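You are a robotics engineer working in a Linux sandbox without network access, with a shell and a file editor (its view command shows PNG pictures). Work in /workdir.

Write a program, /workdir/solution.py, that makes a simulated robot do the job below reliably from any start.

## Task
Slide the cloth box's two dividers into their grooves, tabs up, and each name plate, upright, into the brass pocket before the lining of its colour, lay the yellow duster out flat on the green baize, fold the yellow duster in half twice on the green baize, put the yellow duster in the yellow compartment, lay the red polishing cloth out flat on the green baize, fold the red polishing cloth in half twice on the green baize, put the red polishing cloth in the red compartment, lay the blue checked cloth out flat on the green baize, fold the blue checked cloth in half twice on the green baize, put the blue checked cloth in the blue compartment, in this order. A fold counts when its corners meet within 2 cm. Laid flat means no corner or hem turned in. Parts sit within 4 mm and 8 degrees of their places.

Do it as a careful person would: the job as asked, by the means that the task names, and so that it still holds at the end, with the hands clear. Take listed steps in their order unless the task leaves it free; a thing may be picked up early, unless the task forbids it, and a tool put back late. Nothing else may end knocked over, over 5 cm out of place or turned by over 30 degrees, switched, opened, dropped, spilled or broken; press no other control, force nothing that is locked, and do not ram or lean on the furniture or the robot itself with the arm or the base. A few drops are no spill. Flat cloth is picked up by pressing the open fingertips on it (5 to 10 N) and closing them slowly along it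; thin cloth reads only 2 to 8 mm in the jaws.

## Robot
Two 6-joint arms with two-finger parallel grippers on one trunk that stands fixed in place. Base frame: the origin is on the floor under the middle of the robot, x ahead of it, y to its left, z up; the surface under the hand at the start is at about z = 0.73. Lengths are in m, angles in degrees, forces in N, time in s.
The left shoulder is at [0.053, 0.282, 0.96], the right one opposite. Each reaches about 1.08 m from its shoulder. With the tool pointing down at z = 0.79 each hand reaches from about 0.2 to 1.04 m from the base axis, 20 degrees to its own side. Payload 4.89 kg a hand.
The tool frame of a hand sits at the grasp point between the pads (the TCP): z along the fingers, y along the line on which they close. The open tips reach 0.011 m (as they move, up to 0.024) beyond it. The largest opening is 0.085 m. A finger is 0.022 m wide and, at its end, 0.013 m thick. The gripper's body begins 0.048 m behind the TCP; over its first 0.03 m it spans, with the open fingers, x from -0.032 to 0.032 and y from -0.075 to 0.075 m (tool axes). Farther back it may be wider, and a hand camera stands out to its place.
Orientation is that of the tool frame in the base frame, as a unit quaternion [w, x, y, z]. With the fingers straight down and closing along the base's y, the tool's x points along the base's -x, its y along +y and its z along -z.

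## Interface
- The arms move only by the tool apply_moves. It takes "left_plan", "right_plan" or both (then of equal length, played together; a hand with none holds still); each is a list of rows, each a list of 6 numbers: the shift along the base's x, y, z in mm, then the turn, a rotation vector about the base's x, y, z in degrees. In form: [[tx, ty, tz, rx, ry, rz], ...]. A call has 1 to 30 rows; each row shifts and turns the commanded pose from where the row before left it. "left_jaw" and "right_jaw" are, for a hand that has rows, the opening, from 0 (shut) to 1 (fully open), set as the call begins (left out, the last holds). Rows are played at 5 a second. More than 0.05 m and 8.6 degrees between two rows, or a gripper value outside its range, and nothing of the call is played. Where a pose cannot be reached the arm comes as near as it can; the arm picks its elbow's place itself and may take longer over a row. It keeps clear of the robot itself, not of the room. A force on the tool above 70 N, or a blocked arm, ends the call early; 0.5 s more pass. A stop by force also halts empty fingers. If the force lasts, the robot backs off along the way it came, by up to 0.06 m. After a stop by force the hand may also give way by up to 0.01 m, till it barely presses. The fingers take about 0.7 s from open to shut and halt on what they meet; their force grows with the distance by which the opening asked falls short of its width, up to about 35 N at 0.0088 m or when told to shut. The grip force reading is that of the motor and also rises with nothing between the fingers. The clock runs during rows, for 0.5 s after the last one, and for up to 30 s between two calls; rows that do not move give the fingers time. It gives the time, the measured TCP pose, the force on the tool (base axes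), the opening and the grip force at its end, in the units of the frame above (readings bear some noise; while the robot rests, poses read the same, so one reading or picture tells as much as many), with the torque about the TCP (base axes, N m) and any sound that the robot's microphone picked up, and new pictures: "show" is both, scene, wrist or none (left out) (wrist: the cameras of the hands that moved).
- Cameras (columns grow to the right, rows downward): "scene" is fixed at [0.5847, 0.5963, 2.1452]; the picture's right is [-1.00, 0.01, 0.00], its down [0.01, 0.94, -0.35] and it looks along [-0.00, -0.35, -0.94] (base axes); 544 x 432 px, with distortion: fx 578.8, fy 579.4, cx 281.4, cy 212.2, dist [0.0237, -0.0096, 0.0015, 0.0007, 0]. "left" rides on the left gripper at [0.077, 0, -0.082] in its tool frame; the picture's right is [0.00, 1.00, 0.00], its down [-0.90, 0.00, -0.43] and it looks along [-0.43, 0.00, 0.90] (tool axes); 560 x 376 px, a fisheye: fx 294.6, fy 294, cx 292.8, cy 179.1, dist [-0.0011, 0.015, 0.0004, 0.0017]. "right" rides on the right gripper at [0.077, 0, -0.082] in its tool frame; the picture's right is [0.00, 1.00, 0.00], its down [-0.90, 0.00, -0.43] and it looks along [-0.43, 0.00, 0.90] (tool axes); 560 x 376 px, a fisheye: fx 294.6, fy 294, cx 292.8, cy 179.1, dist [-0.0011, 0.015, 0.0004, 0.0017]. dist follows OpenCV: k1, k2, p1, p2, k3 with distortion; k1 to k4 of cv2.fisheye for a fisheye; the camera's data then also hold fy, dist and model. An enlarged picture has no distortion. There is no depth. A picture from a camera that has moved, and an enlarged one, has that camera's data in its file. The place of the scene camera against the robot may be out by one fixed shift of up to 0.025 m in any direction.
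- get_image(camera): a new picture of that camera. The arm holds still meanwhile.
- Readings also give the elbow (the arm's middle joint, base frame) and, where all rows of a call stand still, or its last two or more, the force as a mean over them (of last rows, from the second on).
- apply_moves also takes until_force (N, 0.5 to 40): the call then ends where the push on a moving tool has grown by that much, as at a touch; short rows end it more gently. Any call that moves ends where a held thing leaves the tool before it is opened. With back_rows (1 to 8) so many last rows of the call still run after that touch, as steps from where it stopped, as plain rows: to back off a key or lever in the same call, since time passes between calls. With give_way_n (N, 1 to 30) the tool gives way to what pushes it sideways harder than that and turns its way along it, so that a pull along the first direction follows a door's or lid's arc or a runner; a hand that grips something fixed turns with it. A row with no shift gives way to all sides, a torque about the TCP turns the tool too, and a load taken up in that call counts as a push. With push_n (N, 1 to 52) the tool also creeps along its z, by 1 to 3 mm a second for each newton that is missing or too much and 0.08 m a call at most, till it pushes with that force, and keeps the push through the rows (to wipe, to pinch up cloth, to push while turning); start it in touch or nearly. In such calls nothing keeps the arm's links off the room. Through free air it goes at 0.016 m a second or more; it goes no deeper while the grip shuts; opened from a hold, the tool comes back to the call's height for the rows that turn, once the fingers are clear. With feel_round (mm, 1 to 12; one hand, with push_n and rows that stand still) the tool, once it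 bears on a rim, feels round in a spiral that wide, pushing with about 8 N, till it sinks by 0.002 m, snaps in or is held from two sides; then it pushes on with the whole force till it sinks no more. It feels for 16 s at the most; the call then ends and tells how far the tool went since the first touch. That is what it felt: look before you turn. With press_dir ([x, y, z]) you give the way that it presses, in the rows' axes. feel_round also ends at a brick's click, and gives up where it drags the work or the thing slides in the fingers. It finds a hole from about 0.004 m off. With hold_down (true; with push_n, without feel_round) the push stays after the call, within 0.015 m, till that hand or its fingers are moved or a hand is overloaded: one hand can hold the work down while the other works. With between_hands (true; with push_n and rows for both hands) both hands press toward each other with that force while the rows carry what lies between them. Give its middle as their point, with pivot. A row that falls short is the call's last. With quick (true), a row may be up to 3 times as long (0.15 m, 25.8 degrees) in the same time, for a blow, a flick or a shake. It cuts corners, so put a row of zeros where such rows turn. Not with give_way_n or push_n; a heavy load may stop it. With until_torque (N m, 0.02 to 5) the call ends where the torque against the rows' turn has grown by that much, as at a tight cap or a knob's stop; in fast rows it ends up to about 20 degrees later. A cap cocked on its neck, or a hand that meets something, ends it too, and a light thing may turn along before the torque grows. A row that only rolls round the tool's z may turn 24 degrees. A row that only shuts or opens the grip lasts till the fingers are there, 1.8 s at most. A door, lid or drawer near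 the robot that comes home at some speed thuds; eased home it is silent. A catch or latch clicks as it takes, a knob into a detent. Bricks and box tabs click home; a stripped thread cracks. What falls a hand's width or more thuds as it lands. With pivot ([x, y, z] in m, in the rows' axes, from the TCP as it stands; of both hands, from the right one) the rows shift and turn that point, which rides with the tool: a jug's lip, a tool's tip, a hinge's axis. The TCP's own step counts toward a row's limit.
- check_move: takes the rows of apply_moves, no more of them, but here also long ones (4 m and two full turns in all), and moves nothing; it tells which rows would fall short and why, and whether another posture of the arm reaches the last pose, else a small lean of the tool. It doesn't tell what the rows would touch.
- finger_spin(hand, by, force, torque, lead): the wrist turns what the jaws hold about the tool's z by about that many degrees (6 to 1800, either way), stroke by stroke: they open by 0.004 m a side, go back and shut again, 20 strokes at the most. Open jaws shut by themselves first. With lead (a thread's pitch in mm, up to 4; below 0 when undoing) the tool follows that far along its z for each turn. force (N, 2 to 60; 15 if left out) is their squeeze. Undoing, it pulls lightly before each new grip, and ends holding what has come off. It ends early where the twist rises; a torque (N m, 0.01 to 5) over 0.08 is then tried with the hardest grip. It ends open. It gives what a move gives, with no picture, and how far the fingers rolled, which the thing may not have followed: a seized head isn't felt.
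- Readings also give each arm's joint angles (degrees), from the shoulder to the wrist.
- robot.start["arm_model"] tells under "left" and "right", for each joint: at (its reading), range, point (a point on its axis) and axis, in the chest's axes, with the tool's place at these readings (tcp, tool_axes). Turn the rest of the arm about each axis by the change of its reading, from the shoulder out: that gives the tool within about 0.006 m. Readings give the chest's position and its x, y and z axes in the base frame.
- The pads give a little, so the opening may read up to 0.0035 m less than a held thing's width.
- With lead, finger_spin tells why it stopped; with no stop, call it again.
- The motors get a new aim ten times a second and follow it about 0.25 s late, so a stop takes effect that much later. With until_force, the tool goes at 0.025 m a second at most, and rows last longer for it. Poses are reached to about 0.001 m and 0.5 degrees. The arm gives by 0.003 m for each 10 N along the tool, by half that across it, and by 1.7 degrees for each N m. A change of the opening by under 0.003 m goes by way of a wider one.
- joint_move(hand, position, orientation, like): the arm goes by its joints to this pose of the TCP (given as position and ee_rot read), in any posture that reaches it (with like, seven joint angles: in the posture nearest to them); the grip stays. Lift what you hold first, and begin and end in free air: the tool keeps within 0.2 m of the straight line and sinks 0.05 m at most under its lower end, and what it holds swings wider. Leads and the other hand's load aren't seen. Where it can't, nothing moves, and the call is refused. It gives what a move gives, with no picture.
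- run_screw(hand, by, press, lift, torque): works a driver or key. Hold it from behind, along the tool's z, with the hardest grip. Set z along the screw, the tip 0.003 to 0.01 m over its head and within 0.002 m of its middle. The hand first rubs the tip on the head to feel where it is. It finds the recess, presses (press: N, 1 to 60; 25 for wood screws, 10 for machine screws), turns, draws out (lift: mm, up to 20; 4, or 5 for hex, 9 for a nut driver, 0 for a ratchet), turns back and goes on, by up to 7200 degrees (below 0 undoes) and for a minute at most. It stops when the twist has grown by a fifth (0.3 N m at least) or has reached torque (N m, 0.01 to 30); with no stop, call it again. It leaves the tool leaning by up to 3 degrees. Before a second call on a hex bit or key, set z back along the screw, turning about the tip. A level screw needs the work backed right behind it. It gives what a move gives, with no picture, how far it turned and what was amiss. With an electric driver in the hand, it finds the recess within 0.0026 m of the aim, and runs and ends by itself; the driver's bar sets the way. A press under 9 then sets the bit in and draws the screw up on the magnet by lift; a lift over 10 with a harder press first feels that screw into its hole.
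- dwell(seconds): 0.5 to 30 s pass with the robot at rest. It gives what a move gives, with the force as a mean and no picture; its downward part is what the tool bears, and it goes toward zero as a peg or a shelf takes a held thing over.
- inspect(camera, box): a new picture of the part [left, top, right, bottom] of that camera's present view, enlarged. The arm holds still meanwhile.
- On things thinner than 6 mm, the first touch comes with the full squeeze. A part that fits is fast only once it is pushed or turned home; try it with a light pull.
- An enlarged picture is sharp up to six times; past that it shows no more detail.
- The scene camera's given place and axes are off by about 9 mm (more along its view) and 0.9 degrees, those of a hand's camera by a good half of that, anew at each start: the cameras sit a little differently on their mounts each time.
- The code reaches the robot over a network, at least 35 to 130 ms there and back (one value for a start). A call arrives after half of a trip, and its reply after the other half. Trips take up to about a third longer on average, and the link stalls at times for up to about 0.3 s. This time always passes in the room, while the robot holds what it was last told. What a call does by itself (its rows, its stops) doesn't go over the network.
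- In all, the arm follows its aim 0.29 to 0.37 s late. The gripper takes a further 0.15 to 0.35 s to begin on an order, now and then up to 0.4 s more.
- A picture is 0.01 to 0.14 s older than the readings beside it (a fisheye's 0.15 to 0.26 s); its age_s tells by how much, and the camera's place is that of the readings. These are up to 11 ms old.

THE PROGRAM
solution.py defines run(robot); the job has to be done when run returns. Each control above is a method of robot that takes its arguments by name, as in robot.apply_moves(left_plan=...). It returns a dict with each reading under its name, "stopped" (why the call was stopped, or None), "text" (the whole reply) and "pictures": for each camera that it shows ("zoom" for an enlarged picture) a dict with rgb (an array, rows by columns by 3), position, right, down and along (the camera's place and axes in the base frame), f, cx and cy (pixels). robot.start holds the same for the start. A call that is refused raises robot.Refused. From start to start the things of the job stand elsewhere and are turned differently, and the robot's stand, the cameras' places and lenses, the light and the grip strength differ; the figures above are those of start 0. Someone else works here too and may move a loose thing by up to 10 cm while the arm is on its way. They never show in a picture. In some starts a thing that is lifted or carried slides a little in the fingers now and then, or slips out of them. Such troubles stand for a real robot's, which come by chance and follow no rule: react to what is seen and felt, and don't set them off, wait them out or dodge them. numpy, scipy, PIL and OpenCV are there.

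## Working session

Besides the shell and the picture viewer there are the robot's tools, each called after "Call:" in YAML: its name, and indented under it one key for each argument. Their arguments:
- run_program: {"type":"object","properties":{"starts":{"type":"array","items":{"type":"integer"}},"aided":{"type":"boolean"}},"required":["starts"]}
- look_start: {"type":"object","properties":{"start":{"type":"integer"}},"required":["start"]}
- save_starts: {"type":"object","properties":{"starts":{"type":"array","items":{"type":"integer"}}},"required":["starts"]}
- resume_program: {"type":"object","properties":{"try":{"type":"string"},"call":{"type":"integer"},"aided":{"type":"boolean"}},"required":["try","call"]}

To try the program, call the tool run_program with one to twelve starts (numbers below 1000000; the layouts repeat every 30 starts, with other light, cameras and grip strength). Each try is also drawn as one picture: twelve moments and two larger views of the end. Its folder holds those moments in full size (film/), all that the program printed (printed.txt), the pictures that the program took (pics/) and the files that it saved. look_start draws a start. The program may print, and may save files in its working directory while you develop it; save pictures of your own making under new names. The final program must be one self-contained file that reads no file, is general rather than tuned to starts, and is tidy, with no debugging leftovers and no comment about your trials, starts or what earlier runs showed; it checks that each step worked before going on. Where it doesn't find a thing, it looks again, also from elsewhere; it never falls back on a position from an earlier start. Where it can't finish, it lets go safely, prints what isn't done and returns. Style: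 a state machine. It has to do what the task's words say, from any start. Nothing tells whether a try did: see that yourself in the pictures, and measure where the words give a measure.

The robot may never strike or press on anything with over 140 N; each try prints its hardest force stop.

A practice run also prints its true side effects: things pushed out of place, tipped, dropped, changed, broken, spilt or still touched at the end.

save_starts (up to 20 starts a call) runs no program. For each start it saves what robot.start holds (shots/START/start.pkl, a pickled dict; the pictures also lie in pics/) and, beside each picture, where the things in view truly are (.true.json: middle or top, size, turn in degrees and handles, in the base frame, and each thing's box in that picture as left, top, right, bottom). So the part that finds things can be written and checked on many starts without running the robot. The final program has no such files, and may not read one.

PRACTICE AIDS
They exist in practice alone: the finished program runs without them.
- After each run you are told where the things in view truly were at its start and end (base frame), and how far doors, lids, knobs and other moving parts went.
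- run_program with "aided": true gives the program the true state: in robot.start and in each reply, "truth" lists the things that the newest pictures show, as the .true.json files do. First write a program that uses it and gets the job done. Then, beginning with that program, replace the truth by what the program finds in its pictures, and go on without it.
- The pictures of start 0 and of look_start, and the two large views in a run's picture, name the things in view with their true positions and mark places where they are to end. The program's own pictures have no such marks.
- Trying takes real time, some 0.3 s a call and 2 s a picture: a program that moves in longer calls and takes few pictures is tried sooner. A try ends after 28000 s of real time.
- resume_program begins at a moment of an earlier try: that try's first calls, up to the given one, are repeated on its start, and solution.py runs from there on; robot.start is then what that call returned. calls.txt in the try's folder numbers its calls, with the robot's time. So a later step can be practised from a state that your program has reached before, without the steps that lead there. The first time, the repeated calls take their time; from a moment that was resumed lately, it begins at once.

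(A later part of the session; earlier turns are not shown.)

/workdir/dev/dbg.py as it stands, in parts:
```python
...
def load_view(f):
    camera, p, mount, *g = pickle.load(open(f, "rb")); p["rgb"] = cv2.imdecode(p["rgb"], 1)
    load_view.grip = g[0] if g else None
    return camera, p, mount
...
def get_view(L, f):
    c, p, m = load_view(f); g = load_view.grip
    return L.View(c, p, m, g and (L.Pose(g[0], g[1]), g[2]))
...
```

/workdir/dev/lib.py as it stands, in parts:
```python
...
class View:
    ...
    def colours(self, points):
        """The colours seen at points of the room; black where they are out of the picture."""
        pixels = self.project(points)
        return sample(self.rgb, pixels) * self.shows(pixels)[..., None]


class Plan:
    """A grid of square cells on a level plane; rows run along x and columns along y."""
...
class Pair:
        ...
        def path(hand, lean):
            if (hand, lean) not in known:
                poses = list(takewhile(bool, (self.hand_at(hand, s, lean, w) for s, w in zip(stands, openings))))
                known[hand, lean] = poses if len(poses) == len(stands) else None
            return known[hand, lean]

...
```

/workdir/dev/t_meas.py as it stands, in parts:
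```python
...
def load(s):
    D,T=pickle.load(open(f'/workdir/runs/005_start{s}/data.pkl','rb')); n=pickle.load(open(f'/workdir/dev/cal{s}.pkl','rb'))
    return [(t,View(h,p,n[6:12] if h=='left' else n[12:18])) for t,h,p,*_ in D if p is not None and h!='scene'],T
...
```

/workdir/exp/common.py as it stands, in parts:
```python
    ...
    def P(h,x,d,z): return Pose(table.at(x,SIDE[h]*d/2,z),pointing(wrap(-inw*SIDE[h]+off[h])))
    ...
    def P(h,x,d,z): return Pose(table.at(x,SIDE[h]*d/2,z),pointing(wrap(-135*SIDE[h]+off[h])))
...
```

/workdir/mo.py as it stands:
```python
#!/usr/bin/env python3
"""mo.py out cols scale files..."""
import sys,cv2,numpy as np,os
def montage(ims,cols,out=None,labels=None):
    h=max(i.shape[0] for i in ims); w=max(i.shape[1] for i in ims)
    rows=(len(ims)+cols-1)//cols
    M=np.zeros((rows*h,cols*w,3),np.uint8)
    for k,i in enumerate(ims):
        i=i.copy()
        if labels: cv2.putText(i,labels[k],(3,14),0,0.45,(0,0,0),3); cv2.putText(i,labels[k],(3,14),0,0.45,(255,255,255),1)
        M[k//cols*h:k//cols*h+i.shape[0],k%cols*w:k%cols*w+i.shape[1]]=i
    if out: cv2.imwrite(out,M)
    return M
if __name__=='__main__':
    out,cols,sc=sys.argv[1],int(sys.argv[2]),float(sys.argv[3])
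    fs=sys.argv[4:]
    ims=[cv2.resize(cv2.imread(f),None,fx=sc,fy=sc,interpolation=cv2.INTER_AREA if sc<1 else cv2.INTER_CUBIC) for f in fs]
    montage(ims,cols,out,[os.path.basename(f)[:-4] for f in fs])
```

View /workdir/v/a.png

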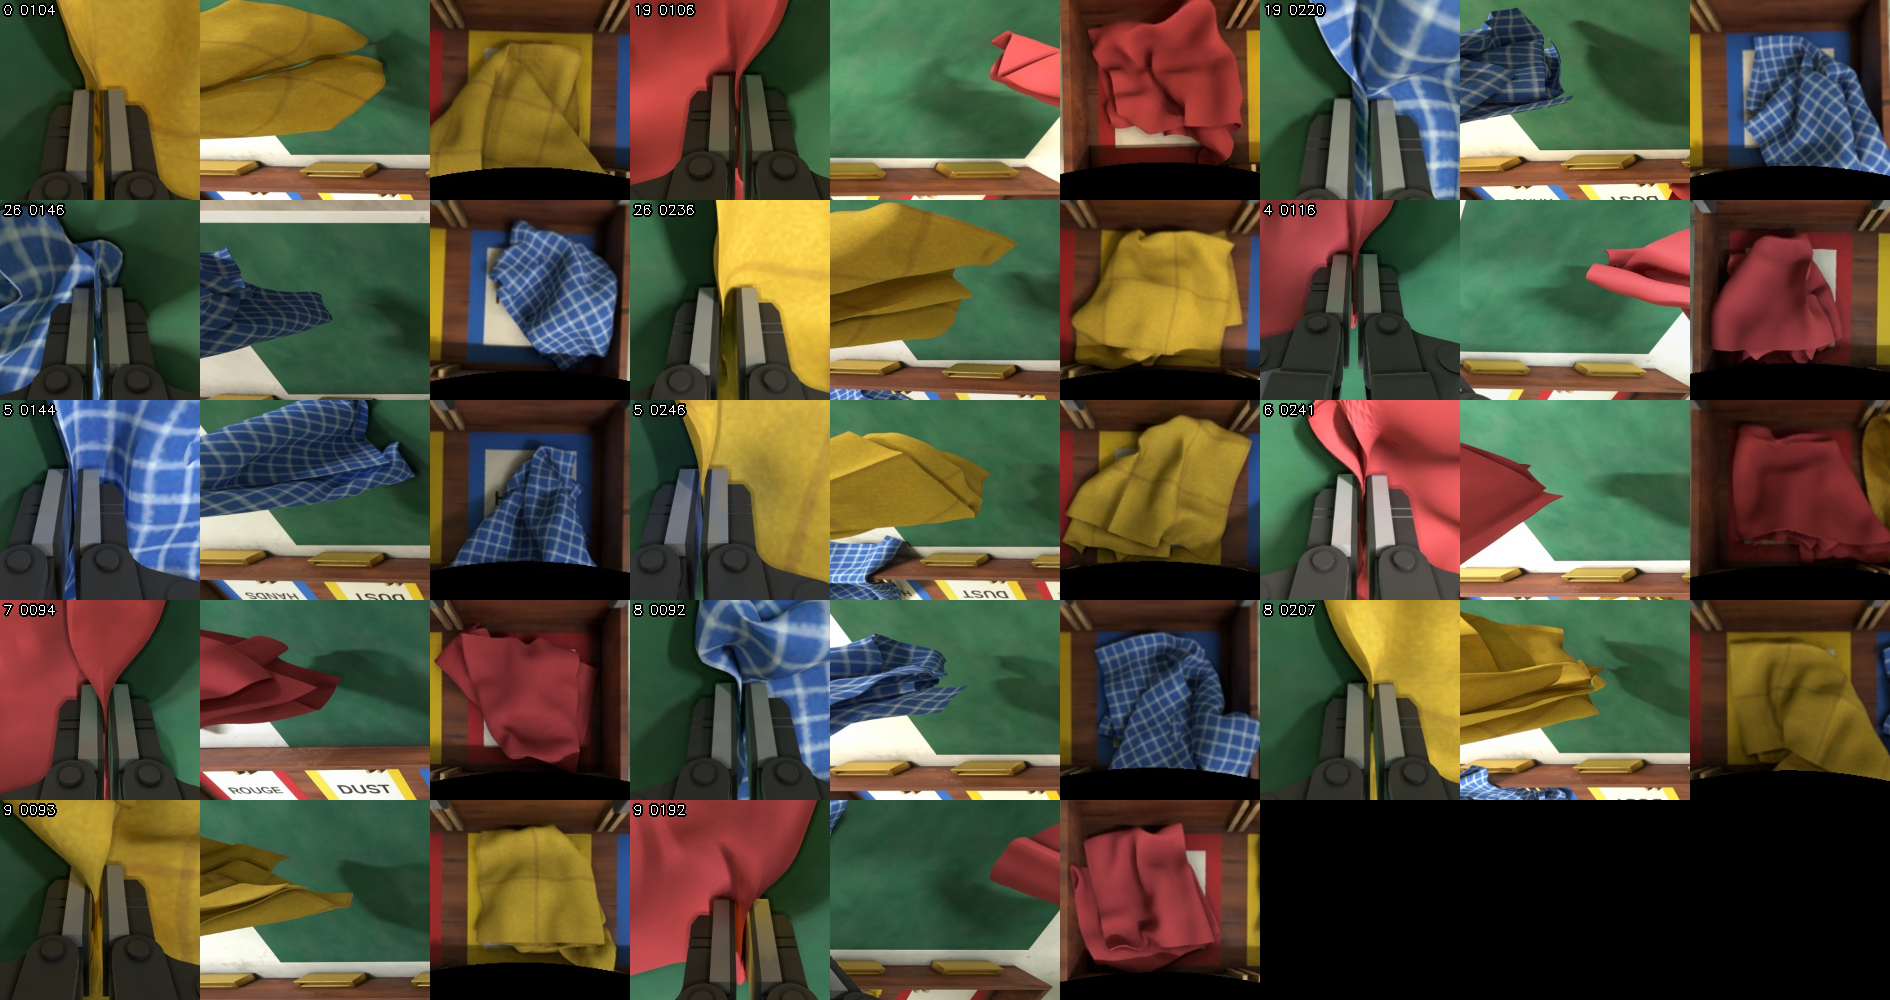

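View /workdir/v/b.png

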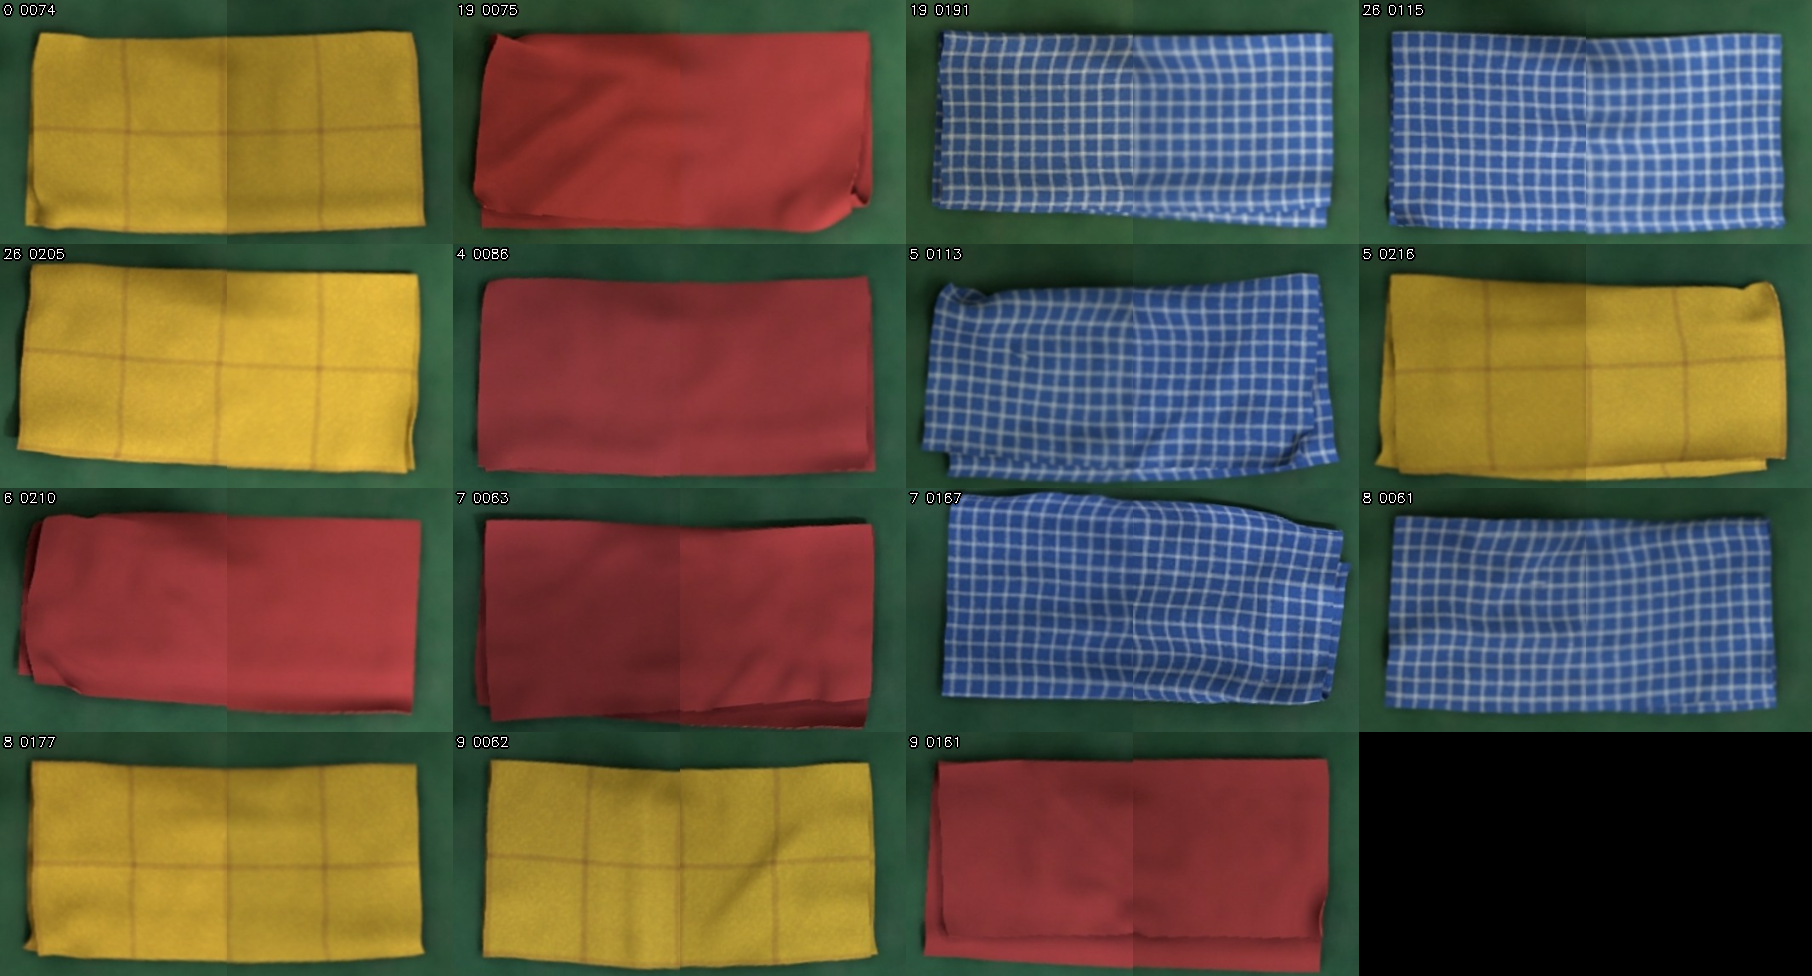

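```bash
cd /workdir; cat > dev/vz2.py <<'E'
"""vz2.py cols size files: both zooms of own2 pictures, wider crop"""
import sys,cv2,glob,os
sys.path[:0]=['/workdir/dev','/workdir']
from dbg import load_view
from mo import montage
ims=[];lab=[]
for f in sys.argv[3:]:
    d=f.split('/dbg/')[0]; n=int(os.path.basename(f)[:4])
    for k in (n-1,n):
        im=load_view(f'{d}/views/{k:04d}.pkl')[1]['rgb'][...,::-1]; h,w=im.shape[:2]
        im=im[:int(h*0.95),int(w*0.12):int(w*0.88)]; s=float(sys.argv[2])
        ims.append(cv2.resize(im,(int(s),int(s)),interpolation=cv2.INTER_AREA)); lab.append(d[-2:]+' '+os.path.basename(f)[:4]+os.path.basename(f)[9:-4])
montage(ims,int(sys.argv[1]),'/workdir/v/a.png',lab)
E
python3 dev/vz2.py 8 235 $(ls runs/018_start*/dbg/*_b*low.jpg)
```

```text
(no output)
```

View /workdir/v/a.png

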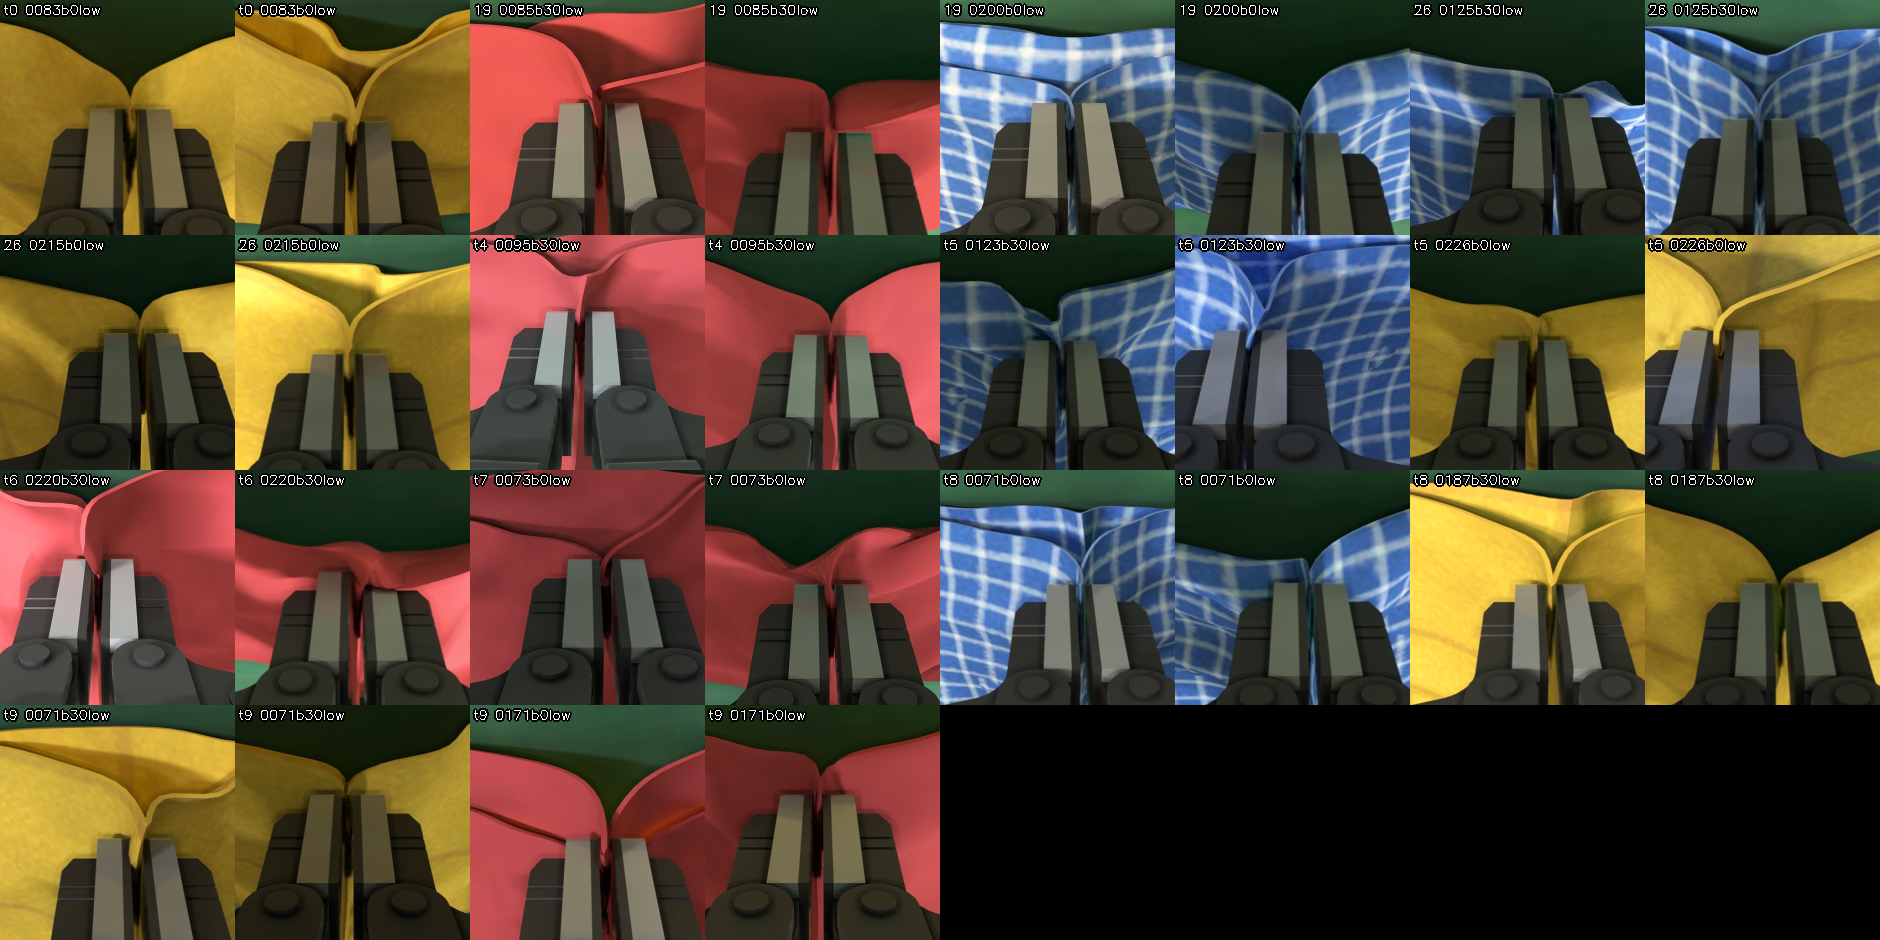

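```bash
cd /workdir; for s in 8 9; do python3 -c "
import pickle; print(pickle.load(open('dev/cal/$s.pkl','rb'))[2])"; grep -A6 "fold stand" runs/018_start$s/log.txt | grep -E "push_n|fold stand" | sed -E 's/^\[[^]]*\] +//; s/\{.push_n.: 7\}.*//' | cut -c1-170; done; grep -B3 -A1 "push_n" runs/018_start9/log.txt | sed -n 1,22p | sed -E 's/^\[([^]]*)\] +/\1 /' | cut -c1-200; grep -h "70" runs/018_start{6,9}/log.txt | grep -i stop | cut -c1-330
```

```text
0.7301197217336864
fold stand [ 0.5214  0.0819  0.     91.8441  0.2321  0.    ] (0, 0) (0, 0) 1
mv  L2 [0.5175 0.1979 0.7533] F[-0.62, 0.4, 6.76] w43.9 R2 [ 0.524  -0.0344  0.7533] F[-0.67, -0.67, 5.42] w44.7 
mv  L2 [0.5178 0.1981 0.7555] F[0.06, 0.45, 7.18] w2.0 R2 [ 0.5236 -0.0338  0.7557] F[-1.63, -0.6, 7.11] w9.9 
fold stand [  0.5159   0.0934   0.     179.561    0.0985   0.    ] (10, 10) (10, 10) 1
mv  L2 [0.4624 0.0923 0.7551] F[-0.99, 0.1, 5.81] w45.1 R2 [0.5686 0.0935 0.7547] F[0.3, -1.01, 5.25] w44.6 
mv  L2 [0.4625 0.0918 0.7574] F[1.54, 1.27, 7.65] w2.6 R2 [0.5687 0.0944 0.7571] F[-0.7, 0.33, 8.14] w4.4 
fold stand [ 0.5209  0.0881  0.     89.6751  0.2325  0.    ] (0, 0) (0, 0) 1
mv  L2 [0.5221 0.2052 0.7533] F[-1.74, 0.81, 6.08] w44.6 R2 [ 0.5197 -0.0298  0.7535] F[-0.7, -1.16, 6.6] w44.5 
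mv  L2 [0.5222 0.2049 0.7557] F[-1.94, 0.55, 7.95] w2.5 R2 [ 0.5196 -0.0294  0.756 ] F[-1.08, -0.93, 8.23] w2.4 
fold stand [  0.5154   0.0914   0.     180.4459   0.0965   0.    ] (10, 10) (10, 10) 1
mv  L2 [0.4618 0.0916 0.7562] F[0.31, -0.24, 6.9] w43.8 R2 [0.567  0.091  0.7546] F[-0.89, -0.28, 6.34] w44.8 
mv  L2 [0.4617 0.0909 0.7583] F[-0.71, -1.37, 7.7] w3.3 R2 [0.5675 0.0912 0.7571] F[-0.96, -1.08, 7.9] w5.7 
0.7304197217336865
fold stand [ 0.5614  0.0315  0.     94.3242  0.2333  0.    ] (0, 0) (0, 0) 1
mv  L2 [0.5528 0.1474 0.7535] F[-1.36, 0.57, 8.62] w45.2 R2 [ 0.5715 -0.0869  0.7536] F[0.08, 1.29, 5.84] w43.9 
mv  L2 [0.5537 0.1475 0.7559] F[0.24, 0.25, 6.77] w2.8 R2 [ 0.5718 -0.0869  0.7559] F[-0.7, 0.53, 7.08] w2.4 
fold stand [  0.5629   0.041    0.     179.7762   0.096    0.    ] (10, 20) (10, 10) 1
mv  L2 [0.5114 0.0403 0.7582] F[1.16, 0.76, 7.67] w3.0 R2 [0.6163 0.0426 0.7581] F[-0.14, 0.94, 6.94] w3.0 
fold stand [ 0.5636  0.0373  0.     89.2573  0.238   0.    ] (0, 0) (0, 0) 1
mv  L2 [0.5639 0.1533 0.7571] F[-0.4, -2.35, 7.03] w3.1 R2 [ 0.5603 -0.0796  0.7559] F[-2.61, -0.3, 6.97] w2.8 
fold stand [  0.5604   0.0448   0.     177.0318   0.1032   0.    ] (10, 10) (10, 10) 1
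mv  L2 [0.5034 0.0469 0.755 ] F[-0.4, 0.61, 5.41] w44.4 R2 [0.6161 0.0413 0.7551] F[0.94, -0.79, 6.66] w44.2 
mv  L2 [0.5035 0.0465 0.7574] F[1.68, -1.09, 7.02] w3.3 R2 [0.6165 0.0418 0.7576] F[0.16, 0.21, 6.97] w2.5 
c6 t7 r9 mv  L2 [0.5287 0.3126 0.8534] F[-0.7, 0.6, -0.3] w43.8 {'quick': True} 
c7 t8 r10 mv  L3 [0.5257 0.3172 0.7687] F[0.3, 0.3, 0.3] w43.8  
c8 t10 r13 mv  L5 [0.5263 0.3166 0.7561] F[0.7, -0.4, 3.0] w43.8 {'until_force': 4} ["stopped in row 5 (left hand): the force on the tool changed by as much as was asked; the commanded pose now lies o
c9 t11 r15 mv  L2 [0.5263 0.3166 0.7558] F[-0.09, -0.28, 4.35] w44.6 {'push_n': 7} 
c10 t13 r19 mv  L2 [0.5265 0.3161 0.758 ] F[0.83, -0.51, 7.14] w1.4 {'push_n': 7} 
c11 t14 r22 mv  L2 [0.5252 0.3172 0.8146] F[-0.3, 0.2, -1.2] w1.4  
--
c18 t26 r47 hold skew [ 0.5626  0.0062  0.     71.7339  0.22    0.    ] flip None
c19 t29 r49 mv  L3 [0.6002 0.1084 0.8434] F[0.4, -0.4, 0.0] w44.8 R3 [ 0.5285 -0.0949  0.8414] F[-0.9, -1.1, 0.3] w44.2 {'quick': True} 
c20 t31 r51 mv  L4 [0.5944 0.112  0.7535] F[-1.3, 0.6, 4.7] w45.6 R4 [ 0.5267 -0.0994  0.7535] F[-1.6, -1.9, 8.0] w45.3  
c21 t34 r59 mv  L2 [0.5945 0.1125 0.7555] F[-0.61, 0.68, 7.07] w1.4 R2 [ 0.5262 -0.0986  0.7564] F[-1.98, -0.39, 7.2] w2.8 {'push_n': 7} 
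c22 t35 r65 mv  L5 [0.5934 0.1029 0.9526] F[-0.2, -0.2, -0.3] w2.2 R5 [ 0.5312 -0.0901  0.9509] F[0.2, 0.1, -0.3] w2.8  
--
c30 t48 r103 hold hem [ 0.5626  0.1273  0.     32.7594  0.2395  0.    ] flip True
c31 t51 r104 mv  L4 [0.6631 0.1915 0.8398] F[0.2, 0.2, 0.7] w44.7 R4 [0.4643 0.063  0.8429] F[-0.7, -0.5, 0.2] w44.4 {'quick': True} 
c32 t53 r106 mv  L4 [0.6623 0.1903 0.7542] F[0.7, 0.8, -0.3] w44.7 R4 [0.4611 0.0638 0.7537] F[-1.7, -1.2, 5.6] w44.4  
c33 t54 r108 mv  L2 [0.6627 0.19   0.7531] F[-0.82, 0.07, 5.67] w45.6 R2 [0.4609 0.0639 0.7536] F[-1.23, -0.09, 5.47] w44.4 {'push_n': 7} 
c34 t56 r114 mv  L2 [0.6629 0.191  0.756 ] F[-0.29, 2.38, 7.43] w2.0 R2 [0.462  0.0636 0.7556] F[1.24, -2.17, 6.54] w2.4 {'push_n': 7} 
c35 t58 r119 mv  L5 [0.6544 0.185  0.9505] F[0.4, 0.0, 0.0] w1.6 R5 [0.4706 0.0682 0.9523] F[0.5, 0.4, -0.8] w2.4  
--
c43 t71 r148 fold stand [ 0.5614  0.0315  0.     94.3242  0.2333  0.    ] (0, 0) (0, 0) 1
c44 t74 r149 mv  L3 [0.5539 0.1477 0.8425] F[-0.3, -0.5, -0.6] w45.0 R3 [ 0.5706 -0.0819  0.8441] F[0.0, 0.0, 0.5] w44.2 {'quick': True} 
[c49 t91 r207]   mv  L2 [0.6321 0.0949 0.7544] F[0.3, -0.2, 1.9] w1.9 R2 [ 0.5371 -0.1322  0.7577] F[0.4, -0.2, 2.7] w4.0 {'push_n': 7} ['stopped in row 1 (left hand): the force on the tool passed its limit at 70 N (the readings are from after the stop); the commanded pose is now the measured one']
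[c143 t270 r664]   mv  L5 [0.8252 0.2181 0.7544] F[0.3, 0.3, 2.3] w44.5 {'until_force': 4} ["stopped in row 5 (left hand): the force on the tool changed by as much as was asked; the commanded pose now lies on the row's line, as far along as the tool got"]
[c199 t301 r781]   mv  L2 [0.9041 0.1152 0.8268] F[-1.5, 0.2, -0.8] w18.3  ['stopped in row 2 (left hand): the force on the tool passed its limit at 70 N (the readings are from after the stop); the commanded pose is now the measured one']
```

```bash
cd /workdir; cat > dev/fl.py <<'E'
"""fl.py run starts... : flatten sequences, one row per cloth"""
import sys,glob,cv2,re,numpy as np
rows=[]
for s in sys.argv[3:]:
    last=None
    for f in sorted(glob.glob(f'/workdir/runs/{sys.argv[1]}_start{s}/dbg/*.jpg')):
        m=re.search(r'_(yellow|red|blue)\.jpg',f)
        if not m: continue
        if m.group(1)!=last or len(rows[-1])==9: rows.append([]); last=m.group(1)
        im=cv2.resize(cv2.imread(f),(212,170),interpolation=cv2.INTER_AREA); cv2.putText(im,f"{s} {f.split('/')[-1][:4]}",(2,12),0,0.45,(255,255,255),1); rows[-1].append(im)
rows=[r for r in rows if len(r)>=int(sys.argv[2])]
cv2.imwrite('/workdir/v/a.png',np.vstack([np.hstack(r+[r[0]*0]*(9-len(r))) for r in rows]))
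E
python3 dev/fl.py 018 5 0 1 2 3 4 5 6 7 8 9 19 26
```

```text
(no output)
```

View /workdir/v/a.png

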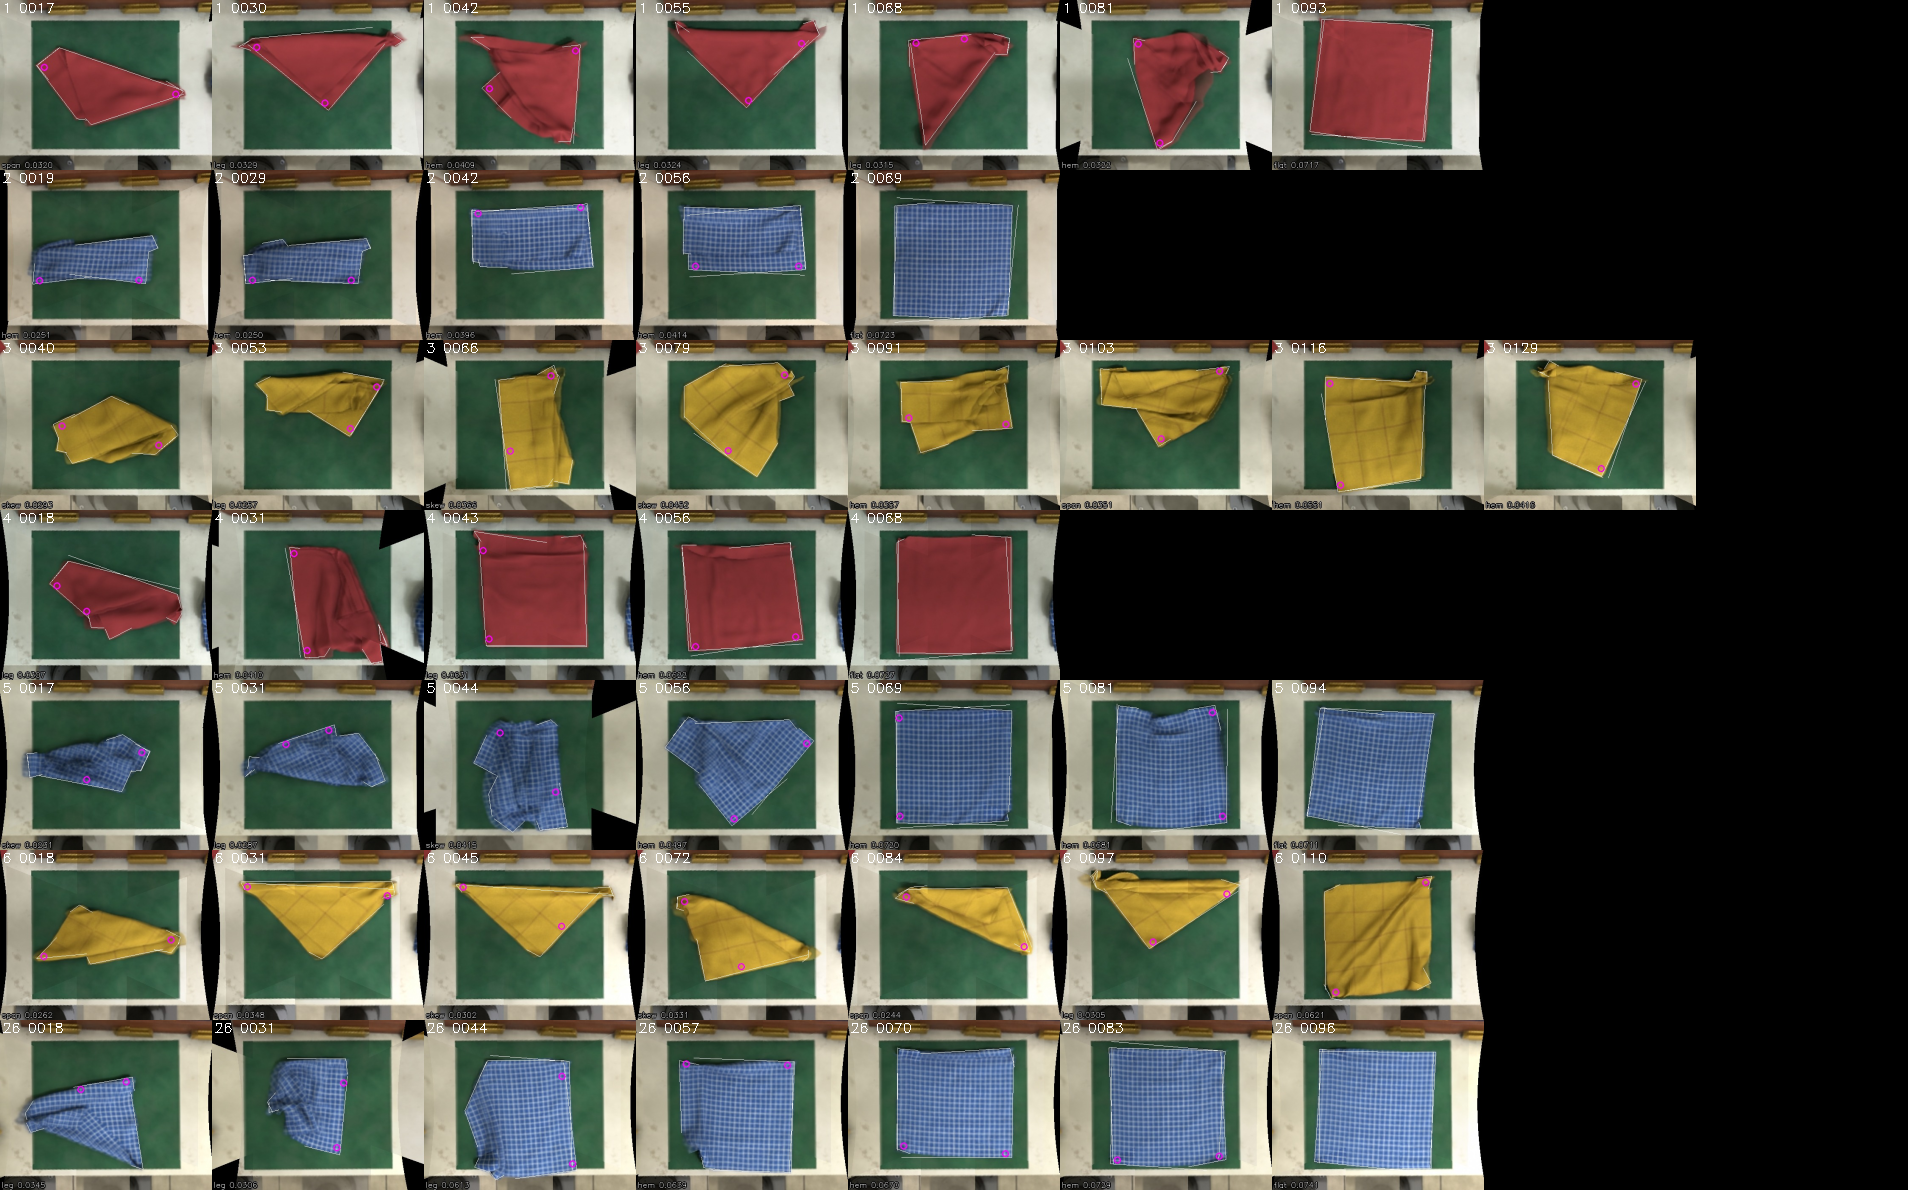

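```bash
cd /workdir; cat runs/018_start*/log.txt | grep -E "state|FLAT|hold " | sed -E "s/\{'centre.*//; s/^\[[^]]*\] //; s/None$//" | awk '/state/{ if ($4>0.066) {printf "%s\n", $0; p=1} else p=0; next} p{print "    ->",$1,$2,$NF}' | paste - - | cut -c7-150
```

```text
yellow area 0.0724 sides [0.2634 0.2603 0.2628 0.2664] stray 0.012 [(91, 3), (90, 1), (104, 1), (95, 3)] 	    -> hold hem True
yellow area 0.0736 sides [0.2645 0.2691 0.2664 0.2701] stray 0.0081 [(89, 2), (99, 2), (88, 1), (92, 2)] 	    -> FLAT after 3
red area 0.0722 sides [0.2601 0.2652 0.2651 0.267 ] stray 0.0063 [(92, 2), (95, 1), (94, 1), (93, 1)] 	    -> FLAT after 2
red area 0.0717 sides [0.2608 0.2632 0.2651 0.2668] stray 0.0083 [(91, 1), (97, 2), (90, 1), (91, 3)] 	    -> FLAT after 6
blue area 0.073 sides [0.261  0.274  0.2631 0.268 ] stray 0.0048 [(90, 2), (91, 2), (92, 0), (92, 3)] 	    -> FLAT after 2
red area 0.0724 sides [0.2711 0.2632 0.2691 0.2661] stray 0.0052 [(92, 2), (97, 3), (86, 2), (87, 5)] 	    -> FLAT after 3
blue area 0.0711 sides [0.2621 0.2723 0.253  0.2688] stray 0.0042 [(88, 2), (92, 2), (87, 1), (95, 3)] 	    -> hold hem True
blue area 0.0727 sides [0.2571 0.273  0.2601 0.275 ] stray 0.0055 [(92, 3), (90, 2), (93, 1), (90, 0)] 	    -> FLAT after 3
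blue area 0.0723 sides [0.2604 0.272  0.2561 0.265 ] stray 0.0078 [(99, 2), (92, 2), (95, 2), (90, 1)] 	    -> FLAT after 4
blue area 0.067 sides [0.253  0.264  0.235  0.2705] stray 0.0087 [(91, 1), (100, 1), (85, 4), (108, 1)] 	    -> hold hem True
blue area 0.0729 sides [0.253  0.2671 0.2721 0.2653] stray 0.0122 [(98, 2), (92, 3), (86, 3), (93, 4)] 	    -> hold hem True
blue area 0.0741 sides [0.2733 0.2721 0.2663 0.2735] stray 0.0056 [(92, 1), (87, 1), (88, 1), (92, 1)] 	    -> FLAT after 6
yellow area 0.0726 sides [0.267  0.257  0.2633 0.2741] stray 0.0071 [(90, 1), (84, 3), (95, 3), (92, 2)] 	    -> FLAT after 1
red area 0.0727 sides [0.266 0.262 0.267 0.268] stray 0.0062 [(92, 2), (94, 1), (117, 2), (90, 1)] 	    -> FLAT after 4
blue area 0.0735 sides [0.2594 0.2685 0.2724 0.269 ] stray 0.0054 [(95, 2), (94, 1), (92, 2), (88, 1)] 	    -> FLAT after 2
blue area 0.072 sides [0.252  0.272  0.26   0.2662] stray 0.009 [(83, 4), (92, 2), (92, 1), (91, 1)] 	    -> hold hem False
blue area 0.0681 sides [0.2767 0.221  0.276  0.255 ] stray 0.0281 [(97, 1), (93, 4), (86, 3), (107, 3)] 	    -> hold hem False
blue area 0.0711 sides [0.2673 0.2655 0.2565 0.2675] stray 0.0107 [(71, 6), (84, 2), (91, 3), (92, 1)] 	    -> FLAT after 6
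yellow area 0.0725 sides [0.26   0.2642 0.2672 0.272 ] stray 0.007 [(92, 1), (95, 2), (88, 3), (88, 4)] 	    -> FLAT after 2
red area 0.0715 sides [0.263  0.254  0.2653 0.267 ] stray 0.0148 [(92, 0), (85, 2), (124, 3), (92, 2)] 	    -> hold hem True
red area 0.0712 sides [0.2571 0.271  0.2564 0.263 ] stray 0.0093 [(90, 1), (93, 1), (93, 1), (108, 0)] 	    -> FLAT after 3
red area 0.0703 sides [0.2573 0.27   0.2591 0.263 ] stray 0.0048 [(92, 3), (87, 2), (92, 2), (90, 1)] 	    -> FLAT after 2
blue area 0.0723 sides [0.2601 0.275  0.2615 0.267 ] stray 0.0096 [(90, 1), (97, 0), (95, 0), (91, 2)] 	    -> FLAT after 2
blue area 0.072 sides [0.2591 0.261  0.272  0.2674] stray 0.0092 [(87, 5), (76, 4), (59, 11), (92, 1)] 	    -> FLAT after 2
yellow area 0.0728 sides [0.2592 0.268  0.2571 0.267 ] stray 0.011 [(94, 2), (95, 3), (100, 3), (90, 4)] 	    -> hold hem True
yellow area 0.0735 sides [0.2721 0.261  0.273  0.268 ] stray 0.0061 [(90, 2), (72, 9), (89, 1), (90, 5)] 	    -> FLAT after 3
yellow area 0.072 sides [0.2668 0.2646 0.2707 0.2659] stray 0.0052 [(93, 0), (87, 0), (88, 2), (90, 2)] 	    -> FLAT after 2
red area 0.0711 sides [0.255 0.274 0.258 0.266] stray 0.0092 [(90, 1), (96, 1), (92, 2), (89, 2)] 	    -> FLAT after 2
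```

```bash
cd /workdir; cat > dev/t_c.py <<'E'
import sys,glob,re,pickle; sys.path[:0]=['/workdir/dev','/workdir']
import lib as L; from lib import *; from dbg import _S; _S['off']=True
from mo import montage
ims=[];lab=[]
for d in sorted(glob.glob(f'/workdir/runs/{sys.argv[1]}_start*')):
    s=int(d.split('start')[1]); m,mid,lev,near=pickle.load(open(f'/workdir/dev/cal/{s}.pkl','rb')); flip=''
    for l in open(d+'/log.txt'):
        if 'hold ' in l: flip=l.split()[-1]
        if 'FLAT' in l:
            n=int(re.match(r'\[c(\d+)',l).group(1)); vs=[get_view(L,f'{d}/views/{k:04d}.pkl') for k in (n-1,n)]
            row=[]
            for v,sg in zip(vs,(1,-1)):
                c=mid+(0.115,sg*0.125); P=Plan(c-(0.045,0.05),c+(0.045,0.05),lev+0.002,0.00055); row.append(v.colours(P.points)[::-1,::-1,::-1])
            ims.append(np.hstack(row).clip(0,255).astype(np.uint8)); lab.append(f'{s} {flip}')
montage(ims,5,'/workdir/v/a.png',lab)
E
python3 dev/t_c.py 018
```

```text
(no output)
```

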